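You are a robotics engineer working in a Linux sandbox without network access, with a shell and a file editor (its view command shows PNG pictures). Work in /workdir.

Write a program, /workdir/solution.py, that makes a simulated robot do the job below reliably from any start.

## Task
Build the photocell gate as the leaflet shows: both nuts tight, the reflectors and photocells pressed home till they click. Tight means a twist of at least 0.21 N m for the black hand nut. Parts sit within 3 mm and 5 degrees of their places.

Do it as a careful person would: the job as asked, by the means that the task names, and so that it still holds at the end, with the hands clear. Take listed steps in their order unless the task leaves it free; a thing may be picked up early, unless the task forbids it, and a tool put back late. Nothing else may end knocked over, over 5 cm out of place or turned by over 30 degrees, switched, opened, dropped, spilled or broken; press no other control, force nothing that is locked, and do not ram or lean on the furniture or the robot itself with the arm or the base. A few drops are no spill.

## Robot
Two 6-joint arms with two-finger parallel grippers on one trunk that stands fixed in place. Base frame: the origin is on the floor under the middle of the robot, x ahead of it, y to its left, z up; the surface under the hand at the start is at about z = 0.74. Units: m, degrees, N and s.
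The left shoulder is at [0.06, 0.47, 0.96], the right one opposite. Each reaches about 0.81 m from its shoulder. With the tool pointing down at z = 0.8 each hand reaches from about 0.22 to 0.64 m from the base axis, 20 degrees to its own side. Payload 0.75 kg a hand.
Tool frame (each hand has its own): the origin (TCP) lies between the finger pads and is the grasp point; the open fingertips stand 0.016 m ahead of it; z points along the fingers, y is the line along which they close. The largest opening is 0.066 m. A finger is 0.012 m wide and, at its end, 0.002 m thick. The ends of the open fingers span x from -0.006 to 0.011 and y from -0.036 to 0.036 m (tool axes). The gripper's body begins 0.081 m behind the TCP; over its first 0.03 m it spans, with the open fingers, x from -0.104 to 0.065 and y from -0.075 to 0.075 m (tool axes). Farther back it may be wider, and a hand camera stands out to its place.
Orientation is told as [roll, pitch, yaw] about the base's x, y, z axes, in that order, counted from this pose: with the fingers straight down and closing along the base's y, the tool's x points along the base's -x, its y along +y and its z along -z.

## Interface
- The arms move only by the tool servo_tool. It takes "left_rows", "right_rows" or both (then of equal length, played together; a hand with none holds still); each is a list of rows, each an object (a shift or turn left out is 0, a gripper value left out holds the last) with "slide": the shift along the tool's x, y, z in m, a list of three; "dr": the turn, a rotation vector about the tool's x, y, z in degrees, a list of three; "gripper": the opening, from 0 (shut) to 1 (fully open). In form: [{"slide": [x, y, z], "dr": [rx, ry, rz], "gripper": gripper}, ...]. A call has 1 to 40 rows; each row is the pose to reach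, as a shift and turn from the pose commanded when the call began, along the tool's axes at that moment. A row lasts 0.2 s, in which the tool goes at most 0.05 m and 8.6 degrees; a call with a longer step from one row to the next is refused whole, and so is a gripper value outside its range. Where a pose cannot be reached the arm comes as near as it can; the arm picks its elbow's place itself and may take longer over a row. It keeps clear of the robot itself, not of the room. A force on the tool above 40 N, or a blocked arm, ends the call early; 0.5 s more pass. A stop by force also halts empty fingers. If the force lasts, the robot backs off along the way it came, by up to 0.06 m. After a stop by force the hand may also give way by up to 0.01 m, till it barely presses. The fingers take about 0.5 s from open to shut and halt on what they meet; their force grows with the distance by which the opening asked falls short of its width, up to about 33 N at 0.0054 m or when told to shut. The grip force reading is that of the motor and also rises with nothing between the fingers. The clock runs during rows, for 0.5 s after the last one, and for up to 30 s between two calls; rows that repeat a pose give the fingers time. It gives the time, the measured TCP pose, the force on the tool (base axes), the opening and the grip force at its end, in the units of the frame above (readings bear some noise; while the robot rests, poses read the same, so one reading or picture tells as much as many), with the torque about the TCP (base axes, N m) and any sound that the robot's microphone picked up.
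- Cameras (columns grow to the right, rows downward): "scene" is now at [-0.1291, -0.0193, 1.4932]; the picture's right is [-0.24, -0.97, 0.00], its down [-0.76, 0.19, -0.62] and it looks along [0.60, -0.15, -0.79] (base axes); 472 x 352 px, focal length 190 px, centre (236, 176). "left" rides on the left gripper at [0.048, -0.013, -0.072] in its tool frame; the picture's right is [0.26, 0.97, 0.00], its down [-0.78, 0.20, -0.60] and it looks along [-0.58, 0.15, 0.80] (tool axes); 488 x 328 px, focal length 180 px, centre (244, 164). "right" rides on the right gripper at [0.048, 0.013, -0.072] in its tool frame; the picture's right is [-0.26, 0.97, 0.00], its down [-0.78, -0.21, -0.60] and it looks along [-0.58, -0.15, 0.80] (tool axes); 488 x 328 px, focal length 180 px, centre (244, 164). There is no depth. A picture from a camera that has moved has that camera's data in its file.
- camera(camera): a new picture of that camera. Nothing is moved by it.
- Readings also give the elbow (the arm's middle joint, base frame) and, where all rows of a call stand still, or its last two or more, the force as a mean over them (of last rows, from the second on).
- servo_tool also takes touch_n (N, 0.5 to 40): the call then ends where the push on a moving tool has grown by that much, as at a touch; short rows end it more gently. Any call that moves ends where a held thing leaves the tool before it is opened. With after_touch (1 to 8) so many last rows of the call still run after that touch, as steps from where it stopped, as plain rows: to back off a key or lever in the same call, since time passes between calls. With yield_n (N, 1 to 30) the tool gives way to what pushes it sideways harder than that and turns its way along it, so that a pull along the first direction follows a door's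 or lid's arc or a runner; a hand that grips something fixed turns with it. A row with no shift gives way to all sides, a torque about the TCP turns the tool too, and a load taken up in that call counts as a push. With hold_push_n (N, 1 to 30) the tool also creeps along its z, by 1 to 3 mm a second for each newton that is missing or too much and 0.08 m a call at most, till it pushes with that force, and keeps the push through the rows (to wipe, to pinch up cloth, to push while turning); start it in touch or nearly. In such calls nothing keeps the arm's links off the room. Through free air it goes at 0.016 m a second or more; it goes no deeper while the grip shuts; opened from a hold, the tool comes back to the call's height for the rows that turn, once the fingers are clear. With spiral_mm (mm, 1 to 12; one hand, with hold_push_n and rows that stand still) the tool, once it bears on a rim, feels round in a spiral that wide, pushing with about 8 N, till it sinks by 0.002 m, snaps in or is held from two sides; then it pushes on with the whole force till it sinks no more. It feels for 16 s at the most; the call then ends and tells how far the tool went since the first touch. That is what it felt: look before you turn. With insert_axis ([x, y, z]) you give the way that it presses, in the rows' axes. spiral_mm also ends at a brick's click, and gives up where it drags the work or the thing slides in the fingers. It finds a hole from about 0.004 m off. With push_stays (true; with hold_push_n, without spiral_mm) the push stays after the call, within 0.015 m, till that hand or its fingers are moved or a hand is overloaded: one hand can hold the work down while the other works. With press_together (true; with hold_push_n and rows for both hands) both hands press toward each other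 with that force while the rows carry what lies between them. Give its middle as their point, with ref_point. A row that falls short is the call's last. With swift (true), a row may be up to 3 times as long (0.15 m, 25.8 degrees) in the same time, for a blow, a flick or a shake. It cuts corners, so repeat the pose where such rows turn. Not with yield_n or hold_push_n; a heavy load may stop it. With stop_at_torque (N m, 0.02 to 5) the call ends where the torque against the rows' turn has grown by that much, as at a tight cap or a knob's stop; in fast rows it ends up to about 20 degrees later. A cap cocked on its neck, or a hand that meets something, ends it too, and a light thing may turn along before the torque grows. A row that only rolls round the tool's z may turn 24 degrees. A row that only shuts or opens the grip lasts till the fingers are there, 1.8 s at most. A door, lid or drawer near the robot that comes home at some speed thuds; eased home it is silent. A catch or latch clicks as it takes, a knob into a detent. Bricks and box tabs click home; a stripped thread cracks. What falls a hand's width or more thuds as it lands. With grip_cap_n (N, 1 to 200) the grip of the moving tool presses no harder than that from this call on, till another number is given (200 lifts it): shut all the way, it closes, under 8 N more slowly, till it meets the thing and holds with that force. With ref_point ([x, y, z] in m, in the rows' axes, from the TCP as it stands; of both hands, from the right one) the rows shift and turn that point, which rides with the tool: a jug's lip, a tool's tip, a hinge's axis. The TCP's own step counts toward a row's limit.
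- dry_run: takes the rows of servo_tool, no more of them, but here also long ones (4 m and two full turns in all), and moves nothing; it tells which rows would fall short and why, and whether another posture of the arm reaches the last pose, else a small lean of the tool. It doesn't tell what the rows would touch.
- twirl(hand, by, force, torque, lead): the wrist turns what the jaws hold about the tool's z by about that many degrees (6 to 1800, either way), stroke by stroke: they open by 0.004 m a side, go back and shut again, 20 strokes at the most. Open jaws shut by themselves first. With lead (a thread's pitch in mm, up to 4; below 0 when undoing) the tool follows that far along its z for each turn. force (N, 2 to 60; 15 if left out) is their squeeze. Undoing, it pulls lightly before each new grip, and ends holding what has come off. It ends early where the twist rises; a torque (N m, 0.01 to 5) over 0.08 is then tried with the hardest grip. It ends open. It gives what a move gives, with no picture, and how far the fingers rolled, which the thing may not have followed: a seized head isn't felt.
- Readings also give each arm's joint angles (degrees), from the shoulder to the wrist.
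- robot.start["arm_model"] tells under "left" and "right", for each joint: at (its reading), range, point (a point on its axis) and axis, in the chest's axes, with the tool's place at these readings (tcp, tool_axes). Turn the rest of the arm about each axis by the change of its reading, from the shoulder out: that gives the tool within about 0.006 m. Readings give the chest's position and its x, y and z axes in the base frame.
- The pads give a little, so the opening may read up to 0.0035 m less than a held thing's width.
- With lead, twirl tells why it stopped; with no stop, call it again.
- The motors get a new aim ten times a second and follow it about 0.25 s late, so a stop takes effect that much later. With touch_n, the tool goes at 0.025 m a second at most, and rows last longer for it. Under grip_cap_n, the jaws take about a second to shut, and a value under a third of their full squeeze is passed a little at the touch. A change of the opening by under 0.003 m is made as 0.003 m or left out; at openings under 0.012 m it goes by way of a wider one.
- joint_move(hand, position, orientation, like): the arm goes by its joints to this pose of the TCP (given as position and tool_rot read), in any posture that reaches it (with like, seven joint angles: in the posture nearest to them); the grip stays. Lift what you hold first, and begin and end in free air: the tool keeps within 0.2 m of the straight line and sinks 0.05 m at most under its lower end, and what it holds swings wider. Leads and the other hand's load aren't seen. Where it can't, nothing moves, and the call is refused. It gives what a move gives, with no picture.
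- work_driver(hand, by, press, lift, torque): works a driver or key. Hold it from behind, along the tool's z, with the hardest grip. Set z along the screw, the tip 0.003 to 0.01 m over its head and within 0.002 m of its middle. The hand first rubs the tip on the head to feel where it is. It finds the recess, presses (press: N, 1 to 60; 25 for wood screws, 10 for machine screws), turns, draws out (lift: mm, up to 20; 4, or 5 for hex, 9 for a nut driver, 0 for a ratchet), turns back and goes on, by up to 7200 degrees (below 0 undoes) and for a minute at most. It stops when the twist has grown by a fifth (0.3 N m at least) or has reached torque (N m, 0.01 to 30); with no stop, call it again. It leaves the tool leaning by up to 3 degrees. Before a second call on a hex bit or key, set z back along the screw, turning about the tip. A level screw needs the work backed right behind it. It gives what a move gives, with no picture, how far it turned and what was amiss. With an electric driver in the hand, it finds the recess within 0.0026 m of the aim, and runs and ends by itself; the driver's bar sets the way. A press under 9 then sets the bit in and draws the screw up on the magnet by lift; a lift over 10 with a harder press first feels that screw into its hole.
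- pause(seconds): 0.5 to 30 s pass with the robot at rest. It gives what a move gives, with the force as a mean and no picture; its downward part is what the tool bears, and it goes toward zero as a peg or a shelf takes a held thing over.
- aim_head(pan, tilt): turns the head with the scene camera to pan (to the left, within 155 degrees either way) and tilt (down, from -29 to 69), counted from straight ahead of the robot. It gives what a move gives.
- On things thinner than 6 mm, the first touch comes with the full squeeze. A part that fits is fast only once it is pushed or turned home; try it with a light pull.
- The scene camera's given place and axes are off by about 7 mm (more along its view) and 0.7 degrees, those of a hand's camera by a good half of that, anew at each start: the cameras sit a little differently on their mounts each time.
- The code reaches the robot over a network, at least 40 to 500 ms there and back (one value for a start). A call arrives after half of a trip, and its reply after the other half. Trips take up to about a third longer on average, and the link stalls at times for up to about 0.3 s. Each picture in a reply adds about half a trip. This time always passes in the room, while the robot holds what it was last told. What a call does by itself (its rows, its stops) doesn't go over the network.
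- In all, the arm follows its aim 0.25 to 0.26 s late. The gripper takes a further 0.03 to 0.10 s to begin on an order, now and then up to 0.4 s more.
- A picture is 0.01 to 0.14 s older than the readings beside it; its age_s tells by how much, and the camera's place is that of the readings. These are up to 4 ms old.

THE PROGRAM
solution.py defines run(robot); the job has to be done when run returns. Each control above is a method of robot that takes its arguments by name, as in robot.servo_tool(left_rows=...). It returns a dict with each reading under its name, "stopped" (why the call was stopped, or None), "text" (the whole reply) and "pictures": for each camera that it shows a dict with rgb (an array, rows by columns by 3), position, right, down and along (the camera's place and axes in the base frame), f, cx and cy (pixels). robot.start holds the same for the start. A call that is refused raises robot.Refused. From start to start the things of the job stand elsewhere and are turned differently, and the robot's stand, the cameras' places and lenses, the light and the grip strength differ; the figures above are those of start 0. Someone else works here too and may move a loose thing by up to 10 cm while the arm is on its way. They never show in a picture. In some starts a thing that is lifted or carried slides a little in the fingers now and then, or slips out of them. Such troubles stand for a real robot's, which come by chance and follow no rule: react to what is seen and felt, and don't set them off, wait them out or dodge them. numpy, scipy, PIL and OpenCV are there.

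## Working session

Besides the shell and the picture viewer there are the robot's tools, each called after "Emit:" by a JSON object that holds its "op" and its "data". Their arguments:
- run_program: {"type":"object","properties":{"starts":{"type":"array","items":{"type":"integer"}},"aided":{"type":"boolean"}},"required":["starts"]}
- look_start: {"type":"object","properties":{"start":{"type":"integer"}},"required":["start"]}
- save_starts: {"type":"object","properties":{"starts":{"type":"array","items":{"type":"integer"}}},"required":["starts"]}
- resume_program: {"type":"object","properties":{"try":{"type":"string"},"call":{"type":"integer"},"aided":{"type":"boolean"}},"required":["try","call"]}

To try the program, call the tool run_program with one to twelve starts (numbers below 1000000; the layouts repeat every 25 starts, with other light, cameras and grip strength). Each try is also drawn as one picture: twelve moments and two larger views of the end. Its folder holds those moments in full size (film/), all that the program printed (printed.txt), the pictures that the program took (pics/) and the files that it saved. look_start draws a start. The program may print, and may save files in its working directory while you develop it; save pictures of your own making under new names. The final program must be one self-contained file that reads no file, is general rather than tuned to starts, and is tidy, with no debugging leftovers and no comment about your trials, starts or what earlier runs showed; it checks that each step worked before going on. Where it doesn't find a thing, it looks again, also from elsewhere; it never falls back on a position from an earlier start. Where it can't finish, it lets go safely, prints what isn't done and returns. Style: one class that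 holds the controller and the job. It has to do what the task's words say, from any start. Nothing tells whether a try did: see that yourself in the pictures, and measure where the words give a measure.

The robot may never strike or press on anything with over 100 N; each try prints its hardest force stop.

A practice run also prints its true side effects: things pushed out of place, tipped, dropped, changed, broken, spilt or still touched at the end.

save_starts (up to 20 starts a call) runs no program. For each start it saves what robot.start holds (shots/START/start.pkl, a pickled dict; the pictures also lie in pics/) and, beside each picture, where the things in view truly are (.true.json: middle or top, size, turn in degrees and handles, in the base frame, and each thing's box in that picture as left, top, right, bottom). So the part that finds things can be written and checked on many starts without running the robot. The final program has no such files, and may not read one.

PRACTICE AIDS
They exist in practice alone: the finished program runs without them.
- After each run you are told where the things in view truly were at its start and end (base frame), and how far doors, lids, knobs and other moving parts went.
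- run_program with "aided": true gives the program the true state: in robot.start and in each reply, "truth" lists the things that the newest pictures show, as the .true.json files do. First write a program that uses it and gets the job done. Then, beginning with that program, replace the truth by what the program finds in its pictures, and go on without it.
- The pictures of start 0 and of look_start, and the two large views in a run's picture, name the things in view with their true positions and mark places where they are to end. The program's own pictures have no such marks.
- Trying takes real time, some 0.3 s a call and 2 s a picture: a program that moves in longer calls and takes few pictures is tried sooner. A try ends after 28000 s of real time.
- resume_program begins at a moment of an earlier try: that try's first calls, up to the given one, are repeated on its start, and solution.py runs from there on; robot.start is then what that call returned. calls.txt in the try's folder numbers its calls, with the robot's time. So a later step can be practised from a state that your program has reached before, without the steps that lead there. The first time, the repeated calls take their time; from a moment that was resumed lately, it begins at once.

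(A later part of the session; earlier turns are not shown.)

```bash
cd /workdir; ls; wc -l src/*.py solution.py; cat build.sh; ls runs | tail -20
```

```text
__pycache__
an1.py
an10.py
an11.py
an12.py
an13.py
an14.py
an2.py
an20.py
an21.py
an22.py
an3.py
an4.py
an5.py
an6.py
an7.py
an8.py
an9.py
b1.py
b2.py
b3.py
bench.py
build.sh
col.py
crop.py
dims.py
dims2.py
dims3.py
ed.py
ev.py
exp1.py
exp2.py
exp3.py
exp4.py
exp5.py
exp6.py
fit15.pkl
he.npy
kin.py
lay.py
lib0.py
mont.py
off.py
pics
plantest.py
replay.py
rl.py
rp.py
runs
shots
solution.py
src
src022
src023
src026
st1.py
start0
t1.py
t2.py
t3.py
t4.py
t5.py
t6.py
vis0.py
   143 src/a_geometry.py
    77 src/b_models.py
    50 src/b_parts.py
   198 src/b_vision.py
   566 src/c_filter.py
   185 src/d_motion.py
   206 src/e_plan.py
   461 src/f_job.py
   122 src/z_dev.py
  2008 solution.py
  4016 total
#!/bin/bash
# build.sh [tail.py]: development build
cd /workdir; cat src/{a_geometry,b_models,b_parts,b_vision,c_filter,d_motion,e_plan,f_job,z_dev}.py $1 > solution.py && python3 -m py_compile solution.py && echo built
025_start12
025_start13
025_start15
025_start16
025_start22
025_start3
025_start5
025_start9
026_start26
026_start36
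026_start37
026_start40
026_start41
026_start42
026_start43
026_start44
026_start45
026_start46
026_start47
026_start48
```

```bash
cd /workdir; cat src/z_dev.py
```

```text
# ---------------------------------------------------------------- development harness
import os,pickle,time,traceback
np.set_printoptions(linewidth=220,suppress=True,precision=1)
NAME={'gate base':'base','gate post':'post','guide block':'block','cross bar':'bar','black hand nut':'nut','barrel photocell':'photocell','reflector':'reflector','leaflet':'leaflet'}
LOG=None
def log(*a):
    global LOG
    LOG=LOG or open('log.txt','w');print(*a,file=LOG,flush=True)
class Tap:
    def __init__(s,robot): s.r=robot;s.Refused=robot.Refused;s.start=robot.start;s.n=0;s.most=1500;s.log=open('replies.pkl','wb');s.truth=[];pickle.dump(('start',{},robot.start),s.log)
    def __getattr__(s,name):
        def f(**k):
            if s.n>s.most: raise Enough()
            s.n+=1;r=getattr(s.r,name)(**k);pickle.dump((name,k,r),s.log);s.log.flush()
            if name=='camera': s.truth=r.get('truth',[]);s.rgb=r['pictures'][k['camera']]['rgb']
            else:
                x=[l for l in r['text'].split('\n') if not (l.startswith('stops so far') and 'stopped' not in r['text']) and not l.startswith(('time','left_','right_','chest','head pan','left joints','right joints','truth'))]
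                if x: log(f'  [{s.n}] {name}:',' | '.join(x)[:400])
            return r
        return f
def slim(g):
    d={k:v for k,v in g.__dict__.items() if k not in('robot','survey')};sh=[t.shape for t in g.things]
    for t in g.things: t.shape=None
    b=pickle.dumps(d)
    for t,x in zip(g.things,sh): t.shape=x
    return b
_init=Setback.__init__
def _noted(s,*a): _init(s,*a);log('SETBACK',*a)
Setback.__init__=_noted
def draw(g,view,rgb,scale=2):
    m=cv2.resize(rgb[...,::-1],None,fx=scale,fy=scale,interpolation=cv2.INTER_CUBIC);L=[]
    for t,pose,e in g.outlines(view,g.things):
        col=(255,255,0) if g.fits(t.fit) else (255,0,255)
        for u in e.pixels: cv2.circle(m,tuple(int(round(((a+.5)*scale-.5)*16)) for a in u),8,col,-1,cv2.LINE_AA,4)
        L.append((e.pixels.mean(0)*scale,t))
    flip=view.camera!='scene'
    if flip: m=m[::-1,::-1].copy()
    for u,t in L:
        if flip: u=np.array(m.shape[1::-1])-u
        if t.fit: cv2.putText(m,f'{t.kind[:3]} {t.fit.match*100:.0f} {t.fit.fill*100:.0f}',(int(u[0])+8,int(u[1])+25),0,.4,(0,255,255),1,cv2.LINE_AA)
    cv2.putText(m,f'{g.robot.n} {view.camera}',(5,20),0,.6,(0,255,255),2)
    return m
def P(p): return '(%.0f,%.0f,%.0f y%.0f t%.0f)'%(*p[:3,3]*1e3,heading(p[:3,0]),angle(p[:3,2],Z))
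class Dev(GateBuilder):
    def say(s,*a): log(f'[{s.robot.n} {s.reading["time"]:.0f}s]',*a)
    def look(s,camera):
        os.makedirs('states',exist_ok=True);open(f'states/{s.robot.n+1}.pkl','wb').write(slim(s));v=super().look(camera);open(f'states/{s.robot.n}a.pkl','wb').write(slim(s));os.makedirs('seen',exist_ok=True);cv2.imwrite(f'seen/{s.robot.n:04d}.jpg',draw(s,v,s.robot.rgb));return v
    def true(s,kind,near):
        "true foot of the thing of a kind nearest to a point, in the true base's frame"
        T=s.robot.truth;b=[t for t in T if t['name']=='gate base'];c=[t for t in T if NAME[t['name']]==kind]
        if not b or not c: return ''
        t=min(c,key=lambda t:norm(np.array(t['centre'])-near));yaw=b[0]['yaw']+180*(abs(wrap(b[0]['yaw']-heading(s.base.local[:3,0])))>90)
        return f"TRUE {apply(inverse(frame([*b[0]['centre'][:2],TABLE])@turn(Z,yaw)),t['centre'])*1e3} tilt {t['tilt']} yaw {wrap(t['yaw']-yaw,90):.0f}"
    def est(s,t):
        p=inverse(s.pose(s.base))@s.pose(t);return f"{t.kind} est {apply(p,t.shape.middle)*1e3} z-axis {p[:2,2]/DEG} yaw {wrap(heading(p[:3,0]),90):.1f}"+(f' fit {t.fit.match:.2f} {t.fit.fill:.2f} {t.fit.share:.2f} ' if t.fit else ' unseen ')+s.true(t.kind,s.middle(t))
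    def pick(s,hand,thing,grasp):
        s.say('pick',hand,thing.kind,P(s.pose(thing)),'lean %.0f'%angle((s.pose(thing)@grasp)[:3,2],-Z));super().pick(hand,thing,grasp)
        s.say('  holds %.1f'%(s.opening(hand)*1e3),'in hand off',untwist(frame(-PAD)@thing.local@grasp@frame(PAD))/np.repeat([MM,DEG],3),thing.fit and '%.2f %.2f'%(thing.fit.match,thing.fit.fill))
    def put_down(s,hand,pose):
        t=s.held(hand);super().put_down(hand,pose);s.say('  put at',P(pose),'now',P(s.pose(t)),t.fit and '%.2f %.2f'%(t.fit.match,t.fit.fill))
    def plan_tow(s,thing,trouble):
        p=super().plan_tow(thing,trouble);s.say('tow',thing.kind,P(thing.local),'%.1f'%trouble(thing.local),p and (p[0],P(p[2][-1]),[t.kind for t in p[3]]));return p
    def settle(s,hand,goal,point,tol):
        n=s.robot.n;m0=apply(goal,point)-apply(s.tool(hand),point);r=super().settle(hand,goal,point,tol)
        if tol<1e-3 or s.robot.n-n>3: s.say('    settle',s.robot.n-n,m0*1e3,'->',(apply(goal,point)-apply(s.tool(hand),point))*1e3)
        return r
    def command(s,hand,steps,opening=None,**o):
        q0=s.joints(hand);a0=s.aim[hand];r=super().command(hand,steps,opening,**o)
        with open('moves.pkl','ab') as f: pickle.dump((s.robot.n,hand,q0,a0,np.array(steps),s.joints(hand),s.reading[hand+'_ft_force'],s.reading[hand+'_torque'],s.aim_known[hand],getattr(s.held(hand),'kind',None)),f)
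        return r
    def bear(s,hand,point,forces,shifts=((0,0),)):
        p0=apply(s.tool(hand),point);r=super().bear(hand,point,forces,shifts);t=s.held(hand)
        s.say('    bear',forces[-1],'w %.0f'%(np.ptp(np.array(shifts)[:,0])*500),'moved',(apply(s.tool(hand),point)-p0)*1e3,'foot',apply(inverse(s.pose(s.base))@s.tool(hand),point)*1e3,s.reading[hand+'_ft_force']);return r
    def fit(s,kind,place):
        s.call('pause',seconds=.5);s.checkpoint(f'{kind}{place}_{s.robot.n}');r=super().fit(kind,place);s.say('DONE',kind,place);return r
    def line_up(s,thing,place,entry,shift):
        r=super().line_up(thing,place,entry,shift);s.say('  lined up',shift[:2]*1e3,s.est(thing));return r
    def feel_in(s,thing,touch):
        r=super().feel_in(thing,touch);s.say('  feel_in',r,'sunk %.1f'%(s.sunk(thing,touch)*1e3));return r
    def press_home(s,thing,touch):
        r=super().press_home(thing,touch);s.say('  press_home',r,'sunk %.1f'%(s.sunk(thing,touch)*1e3));return r
    def accept(s,thing,place):
        s.say('  accept?',s.est(thing));super().accept(thing,place)
    def reach_round(s,nut,point):
        super().reach_round(nut,point);s.say('  round',s.est(nut))
    def twist_felt(s,d):
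        r=super().twist_felt(d);s.tw=getattr(s,'tw',[])+[(r,round(s.opening('left')*1e3,1))];return r
    def tighten(s,nut):
        s.tw=[];r=super().tighten(nut);s.say('  TIGHT %.2f'%r,s.tw,'grip',s.reading['left_grasp_force']);return r
    def search(s):
        s.say('search',s.missing());super().search();s.say('searched',s.missing(),s.stock())
    def survey(s):
        r=super().survey();s.say('survey',s.missing(),s.stock());return r
    def stock(s): return ' '.join(f'{t.kind[:3]}{P(s.pose(t))}t{t.trust}' for t in s.things if t.seat is None and t.kind not in FIXED)
    def inspect_load(s,hand):
        t=s.held(hand);a=t.local;n=s.robot.n;r=super().inspect_load(hand);d=untwist(frame(-PAD)@t.local@inverse(a)@frame(PAD))/np.repeat([MM,DEG],3)
        if norm(d[:3])>1.5 or norm(d[3:])>2.5 or s.robot.n-n>1: s.say('  SLID',t.kind,d,s.robot.n-n,t.fit and '%.2f %.2f'%(t.fit.match,t.fit.fill))
        return r
    def checkpoint(s,name):
        pickle.dump((s.robot.n,pickle.loads(slim(s))),open(f'ck_{name}.pkl','wb'));s.say('checkpoint',name)
def restore(robot):
    import glob
    for f in sorted(glob.glob('/workdir/runs/*/ck_*.pkl'))[::-1]:
        n,d=pickle.load(open(f,'rb'))
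        if 'last_seen' in d and abs(d['reading']['time']-robot.start['time'])<.3 and norm(np.subtract(d['reading']['left_position'],robot.start['left_position']))<1e-3:
            g=Dev.__new__(Dev);g.__dict__=d;g.robot=Tap(robot);g.robot.n=n;print('restored',f);g.steps=d.get('steps') or [x for x in STEPS if not g.fitted(*x)]
            for t in g.things: t.shape=MODELS['empty stand' if t.kind=='stand' else t.kind]
            return g
def begin(robot):
    cv2.setNumThreads(1)
    return restore(robot) if robot.start['time']>1 else Dev(Tap(robot))
class Enough(BaseException): pass
def carry_on(g):
    try:
        g.build();g.finish();g.say('LEFT',g.steps);print('LEFT',g.steps,g.robot.n,'calls','cpu %.0f'%time.process_time())
    except Enough: print('CUT OFF',g.steps)
    except Exception: traceback.print_exc(file=__import__('sys').stdout)
def run(robot):
    g=begin(robot)
    if robot.start['time']>1: g.survey=lambda:None
    carry_on(g)
```

```bash
cd /workdir; cat src/a_geometry.py src/b_models.py src/b_parts.py
```

```text
"""Builds the photocell gate of the leaflet with two soft arms and their cameras.

One Kalman filter holds the arms' calibration and the poses of all things; every picture updates it by fitting
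the edges of part models. The base is slid to where the left arm can work on it from straight above, parts out of
that arm's reach are passed over the table, and each part is fitted and checked in the leaflet's order.
Lengths are in metres and angles in degrees, except that part drawings are in millimetres and twists use radians.
"""
from contextlib import suppress
from functools import lru_cache
from heapq import heapify, heappop, heappush
from itertools import islice
from types import SimpleNamespace as Record

import cv2
import numpy as np
from scipy.spatial import ConvexHull, cKDTree
from scipy.spatial.transform import Rotation

MM = 1e-3
TABLE = 0.74
X, Y, Z = np.eye(3)


# ---------------------------------------------------------------- poses

def frame(place=(0, 0, 0), axes=np.eye(3)):
    pose = np.eye(4)
    pose[:3, :3], pose[:3, 3] = axes, place
    return pose


def twist(vector):
    return frame(vector[:3], cv2.Rodrigues(np.array(vector[3:], float))[0])


def untwist(pose):
    return np.r_[pose[:3, 3], Rotation.from_matrix(pose[:3, :3]).as_rotvec()]


def turn(axis, degrees):
    return frame(axes=cv2.Rodrigues(axis * np.radians(degrees))[0])


def inverse(pose):
    return frame(-pose[:3, 3] @ pose[:3, :3], pose[:3, :3].T)


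def apply(pose, points):
    return np.asarray(points) @ pose[:3, :3].T + pose[:3, 3]


def adjoint(pose):
    axes = pose[:3, :3]
    return np.block([[axes, np.cross(pose[:3, 3], axes.T).T], [np.zeros((3, 3)), axes]])


def norm(vectors):
    return np.linalg.norm(vectors, axis=-1)


def unit(vectors):
    return vectors / (norm(vectors)[..., None] + 1e-12)


def angle(a, b):
    return np.degrees(np.arccos(np.clip(unit(a) @ unit(b), -1, 1)))


def heading(vector):
    return np.degrees(np.arctan2(vector[1], vector[0]))


def wrap(degrees, period=360):
    return (degrees + period / 2) % period - period / 2


def grid(*ranges):
    return np.stack(np.meshgrid(*ranges, indexing="ij"), -1).reshape(-1, len(ranges))


def line(start, end, step=5 * MM):
    """Poses from start (left out) to end on a straight line."""
    change = untwist(inverse(start) @ end)
    count = int(max(norm(change[:3]) / step, norm(change[3:]) / 0.08)) + 1
    return [start @ twist(change * (k + 1) / count) for k in range(count)]


def lifted(pose, height):
    return frame(Z * height) @ pose


def aligned(pose, point, direction):
    """A pose turned about a point so that its axis nearest to a direction lies along it."""
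    axes = np.vstack([pose[:3, :3].T, -pose[:3, :3].T])
    axis = axes[(axes @ direction).argmax()]
    return frame(point) @ turn(unit(np.cross(axis, direction)), angle(axis, direction)) @ frame(-point) @ pose


# ---------------------------------------------------------------- the arms

HANDS = ("left", "right")
DOWN = turn(Y, 180)
SHOULDER = {"left": np.array([0.06, 0.47, 0.96]), "right": np.array([0.06, -0.47, 0.96])}
JOINT_SIGN = {"left": np.array([-1, 1, 1, -1, 1, -1]), "right": np.ones(6)}
UPPER_ARM, FOREARM, WRIST = np.array([0.05955, 0, 0.3]), 0.3, 0.1997
JOINT_LOW, JOINT_HIGH = np.array([-100, -40, 22, -120, 8, -170]), np.array([100, 70, 160, 120, 122, 170])
CAMERA = {hand: frame([0.048, 0.013 * side, -0.072], Rotation.from_matrix(np.transpose(
    [[-0.2565 * side, 0.9665, 0], [-0.7752, -0.2057 * side, -0.5973], [-0.5773, -0.1532 * side, 0.802]])).as_matrix())
    for hand, side in zip(HANDS, (-1, 1))}


def arm_links(hand, joints):
    """Frames of the upper arm, the forearm, the wrist's housing and the tool."""
    q = joints * JOINT_SIGN[hand]
    upper = frame(SHOULDER[hand]) @ turn(Z, q[0]) @ turn(Y, q[1])
    fore = upper @ frame(UPPER_ARM) @ turn(Y, q[2])
    wrist = fore @ frame(Z * FOREARM) @ turn(Z, q[3])
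    return upper, fore, wrist, wrist @ turn(Y, q[4]) @ turn(Z, q[5]) @ frame(Z * WRIST)


def forward(hand, joints):
    return arm_links(hand, joints)[-1]


def backward(hand, pose):
    """Joint angles for a tool pose, with the elbow up; the arm is fully stretched if the pose is too far."""
    wrist = pose[:3, 3] - pose[:3, 2] * WRIST - SHOULDER[hand]
    upper, span, bend = norm(UPPER_ARM), norm(wrist), np.degrees(np.arctan2(UPPER_ARM[0], UPPER_ARM[2]))
    at_shoulder, at_elbow = np.degrees(np.arccos(np.clip(
        [(upper ** 2 + span ** 2 - FOREARM ** 2) / (2 * upper * span),
         (upper ** 2 + FOREARM ** 2 - span ** 2) / (2 * upper * FOREARM)], -1, 1)))
    q = [heading(wrist), angle(wrist, Z) - at_shoulder - bend, 180 - at_elbow + bend]
    rest = (turn(Z, q[0]) @ turn(Y, q[1] + q[2]))[:3, :3].T @ pose[:3, :3]
    q += [heading(rest[:, 2]), angle(rest[:, 2], Z), heading([-rest[2, 0], rest[2, 1]])]
    return np.array(q) * JOINT_SIGN[hand]


def calibrated(hand, joints, errors):
    """True tool pose, given the errors of the joints (6), the arm's mount (6) and the tool (6 lasting, 6 local)."""
    mount = frame(SHOULDER[hand]) @ twist(errors[6:12]) @ frame(-SHOULDER[hand])
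    return mount @ forward(hand, joints + np.degrees(errors[:6])) @ twist(errors[12:18] + errors[18:])


# ---------------------------------------------------------------- part models

# Colours that a solid may have; one that is VAGUE only hides and blocks, as its edges are not known well.
RED, ORANGE, ORANGE_OR_PINK, GREEN, BLUE, BLUE_OR_BLACK, GREY, BLACK, CHROME, VAGUE = range(10)
FAR = 0.04


def box(length, width, x=0, y=0):
    return np.array([[1, 1], [-1, 1], [-1, -1], [1, -1]]) * [length / 2, width / 2] + [x, y]


def disc(diameter, x=0, y=0, corners=24):
    around = np.arange(corners) * 2 * np.pi / corners
    return np.c_[np.cos(around), np.sin(around)] * diameter / 2 + [x, y]


def stack(outline, *levels):
    """Corners of a solid from an outline and pairs of height and scale."""
    return np.vstack([np.c_[outline * scale, np.full(len(outline), height)] for height, scale in levels])


def prism(outline, bottom, top):
    return stack(outline, (bottom, 1), (top, 1))


def model(solids, rims=(), step=2 * MM, rounded=False):
    """Edge samples and bounding planes of convex solids [(corners, colour)] with round or square marks on top."""
    samples, planes, corners = [], [], []

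    def edge(start, end, face, other_face, crease, colour):
        length = norm(end - start)
        count = max(1, round(length / step + 0.013))
        samples.extend(np.r_[start + (end - start) * (k + 0.5) / count, unit(end - start), face, other_face,
                             length / count, crease, colour] for k in range(count))

    for points, colour in solids:
        hull = ConvexHull(np.array(points) * MM)
        planes.append(np.unique(hull.equations.round(7), axis=0))
        corners.append(hull.points)
        for facet, neighbours in enumerate(hull.neighbors):
            for k, other in enumerate(neighbours):
                a, b = hull.equations[[facet, other], :3]
                if other > facet and a @ b < 0.9999 and colour != VAGUE:
                    edge(*hull.points[np.delete(hull.simplices[facet], k)], a, b, a @ b < 0.75 and not rounded, colour)
    for outline, height in rims:
        points = np.c_[outline, np.full(len(outline), height)] * MM
        for start, end in zip(points, np.roll(points, -1, 0)):
            edge(start, end, Z, np.cross(Z, unit(end - start)), 2, CHROME)
    samples = np.array(samples)
    points = np.vstack(corners)
    middles = np.array([c.mean(0) for c in corners])
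    probes = np.vstack([points, samples[:, :3]])
    return Record(points=samples[:, :3], along=samples[:, 3:6], face=samples[:, 6:9], other_face=samples[:, 9:12],
                  length=samples[:, 12], crease=samples[:, 13], colour=samples[:, 14].astype(int),
                  planes=np.array([np.resize(faces, (max(map(len, planes)), 4)) for faces in planes]),
                  corners=corners, colours=[colour for _, colour in solids], middles=middles,
                  radii=np.array([norm(c - m).max() for c, m in zip(corners, middles)]),
                  middle=(points.min(0) + points.max(0)) / 2, half=np.ptp(points, axis=0) / 2,
                  radius=norm(np.ptp(points, axis=0)) / 2, hull=points[ConvexHull(points).vertices],
                  probes=probes[np.unique(np.round(probes / (6 * MM)), axis=0, return_index=True)[1]])


def gap(shape, pose, other, other_pose):
    """Roughly the distance between two models, up to FAR; below zero where they overlap."""
    least, between = FAR, inverse(other_pose) @ pose
    if norm(apply(between, shape.middle) - other.middle) < shape.radius + other.radius + FAR:
        for solid, points in ((other, apply(between, shape.probes)), (shape, apply(inverse(between), other.probes))):
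            points = points[np.all(np.abs(points - solid.middle) < solid.half + FAR, 1)]
            if len(points):
                least = min(least, (solid.planes[..., :3] @ points.T + solid.planes[..., 3:]).max(1).min())
    return least


def over_table(shape, pose):
    return apply(pose, shape.hull)[:, 2].min() - TABLE


POST_PLACES, PEG_PLACES, STAND_PLACES = (-108, 108), (-52, 0, 52), (-26, 26)
BLOCK_OUTLINE = np.array([[14, 14], [40, 6], [40, -6], [14, -14]])
POST = [(stack(box(1, 1), (0, 12), (4.5, 15), (113, 15), (114, 13)), GREY),
        (stack(disc(1, corners=12), (114, 8), (141, 8), (143.5, 6.3)), CHROME)]
STAND = [(prism(box(113, 32), 0, 4), BLACK)] + [(prism(box(23, 23, x), 4, 14), BLACK) for x in STAND_PLACES]
MODELS = {
    "base": model([(prism(box(270, 79.6), 0.5, 11.5), BLUE_OR_BLACK)]
                  + [(prism(box(30, 30, x), 11.5, 37), GREY) for x in POST_PLACES]
                  + [(prism(disc(7, x, corners=12), 11.5, 19.5), CHROME) for x in PEG_PLACES],
                  [(box(18, 18, x), 37) for x in POST_PLACES]
                  + [(disc(8, x, y, 12), 12) for x in POST_PLACES for y in (-28, 28)]),
    "reflector": model([(prism(disc(29.7), 0.7, 13.9), RED)], rounded=True),
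    "post": model(POST),
    "block": model([(prism(np.vstack([BLOCK_OUTLINE, -BLOCK_OUTLINE]), 0, 30), GREEN)], [(box(16.8, 16.8), 30)]),
    "bar": model([(prism(box(252, 31.8), 0.5, 14.5), GREY)],
                 [(disc(8.6, x, corners=12), 14.5) for x in POST_PLACES] + [(disc(18.3, x), 14.5) for x in PEG_PLACES]),
    "nut": model([(prism(disc(30.8), 0.8, 15.6), BLACK)], [(disc(13.7), 17)]),
    "photocell": model([(prism(disc(16.7), 0.5, 19.5), ORANGE_OR_PINK), (prism(disc(17.8), 19.5, 64), CHROME),
                        (prism(disc(25), 40, 44), VAGUE), (prism(disc(12.5), 64, 72), CHROME),
                        (stack(disc(1), (72, 15.5), (79.7, 15.5), (85, 12.8)), CHROME)]),
    "rack": model([(prism(box(160, 36), 0, 43), BLACK), (prism(box(198, 24), 0, 3.5), BLACK)],
                  [(disc(20, x), 43) for x in PEG_PLACES]),
    "stand": model(STAND + [(points + [x, 0, 5], colour) for points, colour in POST for x in STAND_PLACES]),
    "empty stand": model(STAND),
    "gate": model([(prism(box(270, 80), 0, 68), BLUE), (prism(box(252, 32), 68, 160), GREY)], step=6 * MM),
    "leaflet": model([([[x, y, z] for x in (-210, 210) for y, z in ((0, 1), (133, 265), (134, 264), (1, 0))], GREY)], step=8 * MM),
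}
# What the hands must keep clear of wherever the things are: the robot's own trunk and the wall beside the table.
WALL = 0.63
SURROUNDINGS = [(model([(corners, GREY)], step=0.05), np.eye(4), 0) for corners in (
    prism(box(200, 1200, 83), 700, 862), prism(box(900, 100, 500, WALL / MM + 50), 700, 1400))]
FINGER_SOLIDS = [np.array([[8.8, 0, 16.3], [-1.2, 0, 16.1], [8.8, 1, 16.3], [-1.2, 1, 16.1], [20.3, 5, -40], [20.8, 24, -39],
                           [-21, 0, -52], [-19, 25, -58], [20.3, 6, -60], [20.3, 25, -60]]),
                 np.array([[x, y, z] for y in (5, 26) for x, z in
                           ((21, -38), (26, -43.5), (28, -49.5), (26, -56.5), (21, -85), (-26, -85), (-22, -52))])]
FINGER = model([(points, BLACK) for points in FINGER_SOLIDS])
FINGER_CORNERS = np.array([[8.4, 0.63, 17.7], [-1.24, 0.02, 16.09], [20.72, 28.04, -43.75], [-24.53, 6.52, -48.38]]) * MM
WIDEST, FINGERTIP_RANGE = 66, 0.11


@lru_cache(None)
def gripper(hand, opening):
    """A hand's model for an opening in millimetres: fingers, camera, rail, wrist and the bracket behind it."""
    fingers = [(points + [0, opening / 2, 0]) * [1, side, 1] for points in FINGER_SOLIDS for side in (1, -1)]
    camera = [[x, y * np.sign(CAMERA[hand][1, 3]), z] for y in (2, 27)
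              for x, z in ((52, -67), (66, -80), (56, -95), (20, -105), (20, -90), (40, -77))]
    body = [prism(box(48, 152), -108, -81), prism(box(64, 64), -235, -108), prism(box(85, 52, -62), -150, -103)]
    return model([(points, BLACK) for points in fingers + [camera] + body], step=6 * MM)
```

```bash
cd /workdir; cat src/b_vision.py src/d_motion.py
```

```text
# ---------------------------------------------------------------- pictures

def ramp(values, low, high):
    return np.clip((values - low) / (high - low), 0, 1)


def project(view, points):
    return view.focal * points[..., :2] / np.maximum(points[..., 2:], 3 * MM) + view.centre


def inside(view, pixels, margin=3):
    return np.all((pixels > margin) & (pixels < view.size - 1 - margin), -1)


def pixel_values(layers, layer, pixels):
    columns, rows = np.moveaxis((pixels + 0.5).astype(int), -1, 0)
    return layers[layer, rows.clip(0, layers.shape[1] - 1), columns.clip(0, layers.shape[2] - 1)]


def silhouette(view, shape, pose, but_colours=()):
    mask = np.zeros(view.size[::-1], np.uint8)
    for corners, colour in zip(shape.corners, shape.colours):
        points = apply(pose, corners)
        if points[:, 2].max() > 0.01 and colour not in but_colours:
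            cv2.fillConvexPoly(mask, cv2.convexHull(project(view, points).round().astype(np.int32)), 1)
    return mask


def grown(mask, pixels):
    return cv2.dilate(mask.astype(np.uint8), np.ones((2 * pixels + 1, 2 * pixels + 1))) > 0


def describe(view, rgb, on_table):
    """Adds colour and edge layers to a view. Colours are told relative to the table, whatever the light."""
    tone = np.log(cv2.GaussianBlur(rgb, (0, 0), 0.8) + 8)
    chosen = tone[on_table] if on_table.sum() > 500 else tone.reshape(-1, 3)
    chosen = chosen[chosen.sum(1) >= np.percentile(chosen.sum(1), 30)]
    yellowness = chosen[:, 1] - chosen[:, 2]
    table = np.median(chosen[yellowness >= np.median(yellowness)], 0)
    tone -= table
    redness, blueness, light = tone[..., 0] - tone[..., 1], tone[..., 2] - tone[..., 1], tone.mean(2)
    around = cv2.morphologyEx(np.minimum(light, 0), cv2.MORPH_CLOSE, np.ones((41, 41)))
    warm, green = ramp(redness, 0.12, 0.28), ramp(-redness, 0.2, 0.3) * ramp(-blueness, -0.1, 0)
    yellow = ramp(-blueness / np.maximum(redness, 0.1), 0.08, 0.22)
    blue = ramp(blueness, 0.22, 0.3) * ramp(-light, 0.05, 0.25)
    plain = (1 - warm) * (1 - green) * (1 - blue)
    grey = plain * ramp(blueness, 0.04, 0.1) * ramp(light, -0.95, -0.65)
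    black = plain * ramp(-light + 0.5 * np.maximum(around, -0.8), 0.4, 0.7)
    pink = warm * ramp(-redness, -0.7, -0.5)
    view.colours = np.array([warm * (1 - yellow), warm * yellow, np.maximum(warm * yellow, pink), green, blue, blue + black,
                             grey, black, 0 * light])
    view.red = np.log(rgb[..., 0] + 8)
    view.table = (np.abs(redness) < 0.06) & (np.abs(blueness) < 0.06) & (light > -0.9)
    view.contrasts = cv2.transform(rgb / np.exp(table), np.array([[0.33, 0.33, 0.33], [1.2, -1.2, 0], [0, -1.5, 1.5]]))
    smooth = cv2.GaussianBlur(view.contrasts, (0, 0), 1.3)
    across, down = (cv2.Sobel(smooth, cv2.CV_32F, dx, 1 - dx) / (smooth[..., :1] + 0.3) / 8 for dx in (1, 0))
    view.edges = np.array([np.tanh(norm(across * float(np.cos(a)) + down * float(np.sin(a))) / 0.06)
                           for a in np.arange(8) * np.pi / 8])


def hidden(points, blockers):
    """Tells which points (camera frame) lie behind one of the blockers: (model, pose, margin)."""
    found = np.zeros(len(points), bool)
    rays, reach = unit(points), norm(points)
    for shape, pose, margin in blockers:
        middles = apply(pose, shape.middles)
        ahead = rays @ middles.T
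        near = (np.sum(middles ** 2, 1) - ahead ** 2 < (shape.radii + 2 * MM) ** 2) & (ahead - shape.radii < reach[:, None])
        which, solid = np.nonzero(near)
        if len(which):
            planes = shape.planes[solid]
            slope = np.einsum("ijk,ik->ij", planes[..., :3], points[which] @ pose[:3, :3])
            crossing = -(planes @ inverse(pose)[:, 3] - margin) / np.where(np.abs(slope) < 1e-12, 1e-12, slope)
            entry, leaving = np.where(slope < 0, crossing, 0).max(1), np.where(slope < 0, 1, crossing).min(1)
            found[which[entry < np.minimum(leaving, 1)]] = True
    return found


def outline(view, shape, pose, blockers):
    """The edges of a model that a camera sees: points, pixels, outward normals and weights."""
    to_eye = unit(inverse(pose)[:3, 3] - shape.points)
    a, b = np.sum(shape.face * to_eye, 1), np.sum(shape.other_face * to_eye, 1)
    rim = shape.crease == 2
    index = np.flatnonzero(np.where(rim, a > 0.2, (a * b < 0) | ((shape.crease == 1) & (a > 0.2) & (b > 0.2))))
    outward = shape.face[index] + shape.other_face[index]
    points = apply(pose, shape.points[index])
    pixels = project(view, points)
    tangent = (project(view, points + 1e-4 * shape.along[index] @ pose[:3, :3].T) - pixels) / 1e-4
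    normals = unit(tangent[:, ::-1] * [1, -1])
    normals *= np.sign(np.sum(normals * (project(view, points + 1e-4 * outward @ pose[:3, :3].T) - pixels), 1))[:, None]
    contour = (a * b < 0)[index] & ~rim[index]
    weights = np.minimum(norm(tangent) * shape.length[index] / 3, 1) * np.where(contour | rim[index], 1, 0.4)
    own = ~hidden(points + 0.3 * MM * outward @ pose[:3, :3].T, [(shape, pose, 0)])
    seen = own & (points[:, 2] > 0.02) & inside(view, pixels)
    seen[seen] = ~hidden(points[seen], blockers)
    return Record(index=index[seen], points=points[seen], pixels=pixels[seen], normals=normals[seen], weights=weights[seen],
                  colours=np.where(contour, shape.colour[index], CHROME)[seen],
                  share=weights[seen].sum() / (weights[own].sum() + 1e-9))


def edge_motion(view, edges):
    """Pixels by which each edge sample moves along its normal for a twist in the camera's frame."""
    points, normals = edges.points, edges.normals
    slide = view.focal * np.c_[normals, -np.sum(normals * points[:, :2], 1) / points[:, 2]] / points[:, 2:]
    return np.c_[slide, np.cross(points, slide)]


def doubt(view, edges, covariance):
    """Pixels by which the edges may be off."""
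    motion = edge_motion(view, edges)
    return np.sqrt(np.average(np.sum(motion @ covariance * motion, 1), weights=edges.weights))


def search(view, edges, covariance, random):
    """The twist, drawn from a covariance, that lays the edges best on the picture, and its score."""
    take = random.choice(len(edges.weights), 110, p=edges.weights / edges.weights.sum())
    points, normals, colours = edges.points[take], edges.normals[take], edges.colours[take]
    direction = np.round(np.arctan2(normals[:, 1], normals[:, 0]) * 8 / np.pi).astype(int) % 8
    values, vectors = np.linalg.eigh(covariance)
    root, spread = vectors * np.sqrt(np.maximum(values, 0)), doubt(view, edges, covariance)
    best, scale, count = np.zeros(6), 1.2, int(np.clip(15 * spread ** 2, 200, 2500))
    while True:
        draws = best + np.vstack([np.zeros(6), scale * random.normal(size=(count, 6)) @ root.T])
        turned = np.cross(draws[:, None, 3:], points) + draws[:, None, :3]
        pixels = project(view, points + turned)
        gap = normals * np.clip(0.25 * scale * spread, 1.8, 4)
        scores = (pixel_values(view.edges, direction, pixels) + pixel_values(view.colours, colours, pixels - gap)
                  - pixel_values(view.colours, colours, pixels + gap))
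        clear = pixel_values(view.clear[None], 0, pixels) | (points[:, 2] < FINGERTIP_RANGE)
        scores = np.where(clear & inside(view, pixels, 0), scores, 0.3).mean(1)
        best, scale, count = draws[scores.argmax()], scale * 0.35, 200
        if scale * spread < 0.7:
            return best, scores.max()


def edge_offsets(view, pixels, normals, reach):
    """Distance along each normal to the likeliest edge, and that edge's strength."""
    steps = np.arange(-reach - 2, reach + 2.01, 0.5)
    places = (pixels[:, None] + normals[:, None] * steps[:, None]).astype(np.float32)
    profile = cv2.remap(view.contrasts, places, None, cv2.INTER_LINEAR, borderMode=cv2.BORDER_REPLICATE)
    change, steps = norm(profile[:, 4:] - profile[:, :-4]), steps[3:-3]
    middle = change[:, 1:-1]
    peaks = (middle >= change[:, :-2]) & (middle > change[:, 2:])
    scores = peaks * middle / (middle + 0.15) * np.exp(-0.5 * (steps / reach) ** 2)
    best = scores.argmax(1)
    before, at, after = (change[np.arange(len(best)), best + k] for k in range(3))
    offsets = steps[best] + 0.25 * (before - after) / np.minimum(before - 2 * at + after, -1e-6)
    return np.clip(offsets, -reach, reach), at * (scores.max(1) > 0)


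def measure(view, edges, reach):
    """What the picture says about a model's twist (information matrix and vector), and how well the model fits."""
    offsets, strength = edge_offsets(view, edges.pixels, edges.normals, reach)
    weights = edges.weights * strength ** 2 / (strength ** 2 + 0.1 ** 2) / (1 + (3 * offsets / reach) ** 2)
    weights *= 5 / (1 + weights.sum() / 80)
    motion = np.c_[edge_motion(view, edges), np.ones(len(offsets))]
    matrix, vector = motion.T @ (motion * weights[:, None]), motion.T @ (weights * offsets)
    blur = matrix[:6, 6] / (matrix[6, 6] + 1 / 0.25 ** 2)
    coloured = edges.weights * (edges.colours != CHROME)
    fill = pixel_values(view.colours, edges.colours, edges.pixels - 2 * edges.normals)
    unknown = 0.5 + 0.12 * (edges.weights.sum() - coloured.sum())
    return Record(matrix=matrix[:6, :6] - np.outer(blur, matrix[6, :6]), vector=vector[:6] - blur * vector[6],
                  match=np.average(ramp(strength, 0.03, 0.09) * ramp(-np.abs(offsets), -1.4, -0.7), weights=edges.weights),
                  fill=(coloured @ fill + unknown / 2) / (coloured.sum() + unknown), size=edges.weights.sum(), share=edges.share)


def find_eye(hand, picture, opening):
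    """The hand camera's pose on the gripper, from the outline of the open fingers."""
    view = Record(focal=picture["f"], centre=np.array([picture["cx"], picture["cy"]]) - 0.5)
    view.contrasts = picture["rgb"].astype(np.float32) / 250
    tip, far_tip, knee, heel = FINGER_CORNERS + Y * opening / 2
    lines = [(tip, far_tip, knee, np.linspace(0.2, 0.8, 6)), (tip, knee, heel, np.linspace(0.04, 0.85, 24)),
             (far_tip, heel, knee, np.linspace(0.04, 0.85, 24))]
    marks = np.array([np.array([a + (b - a) * t, b - a, a - c]) * [1, side, 1]
                      for side in (1, -1) for a, b, c, parts in lines for t in parts])

    def edges_from(eye):
        points, along, outward = apply(inverse(eye), marks[:, 0]), marks[:, 1] @ eye[:3, :3], marks[:, 2] @ eye[:3, :3]
        pixels = project(view, points)
        normals = unit((project(view, points + MM * along) - pixels)[:, ::-1] * [1, -1])
        normals *= np.sign(np.sum(normals * (project(view, points + MM * outward) - pixels), 1))[:, None]
        return Record(points=points, pixels=pixels, normals=normals)

    edges, shifts = edges_from(CAMERA[hand]), grid(*[np.arange(-12, 12.1, 1.2) * MM] * 3)
    tone = cv2.GaussianBlur(np.log(view.contrasts.mean(2) + 0.04), (0, 0), 2.5)
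    places = project(view, edges.points - shifts[:, None]).astype(np.float32)
    rise = sum(cv2.remap(cv2.Sobel(tone, cv2.CV_32F, 1 - k, k) / 8, places, None, cv2.INTER_LINEAR) * edges.normals[:, k]
               for k in (0, 1))
    error = np.r_[shifts[np.tanh(rise / 0.1).mean(1).argmax()], 0, 0, 0]
    prior = np.diag(np.repeat([4 * MM, 0.005], 3) ** -2.0)
    for reach in (5, 4, 3, 2, 2, 2):
        edges = edges_from(CAMERA[hand] @ twist(error))
        offsets, strength = edge_offsets(view, edges.pixels, edges.normals, reach)
        motion, weights = -edge_motion(view, edges), 4 * ramp(strength, 0.03, 0.28) / (1 + (3 * offsets / reach) ** 2)
        error += np.linalg.solve(prior + motion.T @ (motion * weights[:, None]), motion.T @ (weights * offsets) - prior @ error)
    return CAMERA[hand] @ twist(error)


    # ------------------------------------------------------------ moving

    def call(self, control, **arguments):
        try:
            self.reading = {**self.reading, **getattr(self.robot, control)(**arguments)}
        except self.robot.Refused as refusal:
            raise Setback(f"{control} was refused: {refusal}") from refusal
        self.sounds += self.reading["text"].lower()

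    def joints_for(self, hand, pose, rounds=3):
        """Joint readings at which the tool truly has a pose."""
        joints = backward(hand, pose)
        for _ in range(rounds):
            joints = backward(hand, forward(hand, joints) @ inverse(calibrated(hand, joints, self.errors[hand])) @ pose)
        return joints

    def reaches(self, hand, pose, spare=1.0):
        if norm(pose[:3, 3] - pose[:3, 2] * WRIST - SHOULDER[hand]) > 0.61:
            return False
        joints = self.joints_for(hand, pose, 1)
        return bool(np.all(joints > JOINT_LOW + spare * JOINT_SPARE) and np.all(joints < JOINT_HIGH - spare * JOINT_SPARE))

    def held(self, hand):
        return next((thing for thing in self.things if thing.parent == hand), None)

    def obstacles(self, *left_out):
        return SURROUNDINGS + [(thing.shape, self.pose(thing), 0.008 * (thing.kind == "leaflet")) for thing in self.things
                               if thing.parent not in HANDS and not any(thing is other for other in left_out)]

    @staticmethod
    def room(shape, pose, obstacles):
        return min((gap(shape, pose, other, at) - margin for other, at, margin in obstacles), default=FAR)

    def command(self, hand, steps, opening=None, **options):
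        """Commands a series of joint angles. Tells whether the arm got through unstopped."""
        rows = []
        for before, after in zip([self.aim[hand]] + steps, steps):
            change = untwist(inverse(forward(hand, before)) @ forward(hand, after))
            count = int(max(norm(change[:3]) / 0.03, norm(change[3:]) / 0.13, np.abs(after - before).max() / 8.2)) + 1
            rows += [before + (after - before) * (k + 1) / count for k in range(count)]
        grip = {} if opening is None else {"gripper": min(opening / WIDEST, 1)}
        for first in range(0, len(rows), 40):
            batch, start = rows[first:first + 40], inverse(forward(hand, self.aim[hand]))
            changes = [untwist(start @ forward(hand, joints)) for joints in batch]
            self.call("servo_tool", **options, **{hand + "_rows": [
                dict(slide=change[:3].tolist(), dr=np.degrees(change[3:]).tolist(), **grip) for change in changes]})
            if self.reading["stopped"] or "out of reach" in self.reading["text"]:
                # The robot now commands the pose at which it stopped, which can only be guessed.
                lead = np.minimum(SAG + FRICTION, 0) if self.reading["stopped"] else SAG
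                self.aim[hand], self.aim_known[hand] = self.joints(hand) + lead, False
                return False
            self.aim[hand] = batch[-1]
        return True

    def follow(self, hand, poses, opening=None, **options):
        """Moves the tool through true poses, with each joint's command ahead by its friction."""
        steps, before = [], self.joints(hand)
        lead = np.clip(self.aim[hand] - before - SAG, -FRICTION, FRICTION)
        for pose in poses:
            joints = self.joints_for(hand, pose, 2)
            lead = np.clip(lead + 4 * (joints - before), -FRICTION, FRICTION)
            steps.append(np.clip(joints + SAG + lead, JOINT_LOW, JOINT_HIGH))
            before = joints
        return self.command(hand, steps, opening, **options)

    def glide(self, hand, goal, step=6 * MM, opening=None, **options):
        """Moves the tool on a straight line and slows down at its end."""
        start = self.tool(hand)
        poses = line(start, goal, step)
        return self.follow(hand, poses[:-1] + line(([start] + poses)[-2], goal, step / 2.5), opening, **options)

    def swings(self, hand, point):
        """For a degree of each joint: how far a point of the tool goes, and how far the tool turns about the upright."""
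        joints, columns = self.joints(hand), []
        for step in np.eye(6) / 2:
            before, after = (calibrated(hand, joints + side * step, self.errors[hand]) for side in (-1, 1))
            columns.append(np.r_[apply(after, point) - apply(before, point), untwist(after @ inverse(before))[5]])
        return np.transpose(columns)

    def nudges(self, hand, point, shifts):
        """Turns of the wrist's light joints that shift a point of the tool sideways."""
        return np.array(shifts) @ np.pad(np.linalg.pinv(self.swings(hand, point)[[0, 1, 3], 3:])[:, :2].T, ((0, 0), (3, 0)))

    def bear(self, hand, point, forces, shifts=((0, 0),)):
        """Bears down with a point of the tool, by the give of the joints: a series of forces, and shifts sideways."""
        yields = -np.outer(forces, self.swings(hand, point)[2]) / DEG / STIFFNESS
        return self.command(hand, list(self.joints(hand) + SAG + yields + self.nudges(hand, point, shifts)))

    def settle(self, hand, goal, point, tolerance):
        """Brings a point of the tool to where it is in the goal pose. The last bit is left to the wrist."""
        for _ in range(5):
            joints, miss = self.joints(hand), apply(goal, point) - apply(self.tool(hand), point)
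            near = abs(miss[2]) < 2.5 * MM and norm(untwist(inverse(goal) @ self.tool(hand))[3:]) < 1.2 * DEG
            if near and norm(miss[:2]) < tolerance:
                return
            change = self.joints_for(hand, goal) - joints
            if near and norm(miss[:2]) < 2.5 * MM:
                change = 0.8 * self.nudges(hand, point, miss[:2])
            lead, way = self.aim[hand] - joints - SAG, np.sign(change)
            target = joints + SAG + np.where(np.abs(change) > LEAST_STEP, change + way * np.maximum(way * lead, FRICTION), 0.5 * lead)
            if not self.command(hand, list(np.linspace(self.aim[hand], target, 4)[1:]) + [target]):
                return

    def grip(self, hand, opening, force=FULL_GRIP):
        """Sets the opening (millimetres; 0 grips) and tells what it has become."""
        self.command(hand, [self.aim[hand]] * (3 if force == FULL_GRIP else 6), opening, grip_cap_n=force)
        return self.opening(hand) / MM

    def roll(self, hand, degrees, **options):
        """Turns the wrist's last joint alone; below zero is clockwise."""
        return self.command(hand, [self.aim[hand] + np.eye(6)[5] * degrees] * 2, **options)

    def find_aim(self, hand):
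        """In free air: makes the commanded pose a known one again."""
        if not self.aim_known[hand]:
            joints = np.clip(self.joints(hand) + SAG, JOINT_LOW + 1, JOINT_HIGH - 1)
            pose = forward(hand, joints) @ DOWN
            with suppress(Setback):
                self.call("joint_move", hand=hand, position=pose[:3, 3].tolist(),
                          orientation=Rotation.from_matrix(pose[:3, :3]).as_euler("xyz", degrees=True).tolist())
                self.aim[hand], self.aim_known[hand] = joints, True

    def raised(self, hand, pose, height):
        """A pose lifted to a height, and drawn toward the shoulder as far as the arm's reach asks for."""
        pose = lifted(pose, max(height - pose[2, 3], 0))
        for _ in range(12):
            if self.reaches(hand, pose, 0.5):
                break
            pose = frame(unit((SHOULDER[hand] - pose[:3, 3] + pose[:3, 2] * WRIST) * [1, 1, 0]) * 0.01) @ pose
        return pose

    def route(self, hand, goal):
        """The lowest way to a pose on which the hand and its load keep clear of everything."""
        start, load, obstacles = self.tool(hand), self.held(hand), self.obstacles()
        shapes = [(gripper(hand, round(self.opening(hand) / MM) if load else WIDEST), np.eye(4))]
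        shapes += [(load.shape, load.local)] if load else []

        def free(pose):
            return min(min(self.room(shape, pose @ local, obstacles), over_table(shape, pose @ local)) for shape, local in shapes)

        ends, best = [(pose, free(pose) - 2 * MM) for pose in (start, goal)], (-np.inf, None)
        for height in np.r_[0, max(start[2, 3], goal[2, 3]) + np.arange(0, 0.26, 0.025)]:
            first, last = self.raised(hand, start, height), self.raised(hand, goal, height)
            a, b = self.joints_for(hand, first), self.joints_for(hand, last)
            count = int(max(norm(first[:3, 3] - last[:3, 3]) / 0.022, np.abs(a - b).max() / 7)) + 2
            middle = [calibrated(hand, joints, self.errors[hand]) for joints in np.linspace(a, b, count)]
            poses, spare = line(start, first, 0.015) + middle + [last] + line(last, goal, 0.012), np.inf
            for pose in poses:
                wanted = min([0.018] + [least + 0.15 * norm((pose - end)[:2, 3]) for end, least in ends])
                spare = min(spare, free(pose) - wanted)
                if spare < best[0]:
                    break
            if spare > best[0]:
                best = (spare, poses)
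            if spare >= 0:
                break
        return best[1]

    def travel(self, hand, goal, opening=None):
        """Takes a hand through free air to a pose, with the other arm out of its way."""
        other = HANDS[hand == "left"]
        if goal is not PARK[hand]:
            self.park(other)
        for _ in range(3):
            self.find_aim(hand)
            if self.follow(hand, self.route(hand, goal), opening):
                break
            self.check_load(hand)
            self.glide(hand, self.raised(hand, self.tool(hand), self.tool(hand)[2, 3] + 0.04))
        self.check_load(hand)

    def park(self, hand):
        if norm(self.tool(hand)[:3, 3] - PARK[hand][:3, 3]) > 0.05:
            self.travel(hand, PARK[hand], None if self.held(hand) else WIDEST)

    def check_load(self, hand):
        """Raises Setback if the fingers have lost what they held."""
        load = self.held(hand)
        for _ in range(5):
            if not load or self.reading[hand + "_grasp_force"] > 5 and self.opening(hand) / MM > 0.6 * HANDLING[load.kind].width:
                return
            if self.grip(hand, 0) < 0.6 * HANDLING[load.kind].width:
                break
        self.forget(load)
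        raise Setback(f"the {load.kind} slipped out of the fingers")
```

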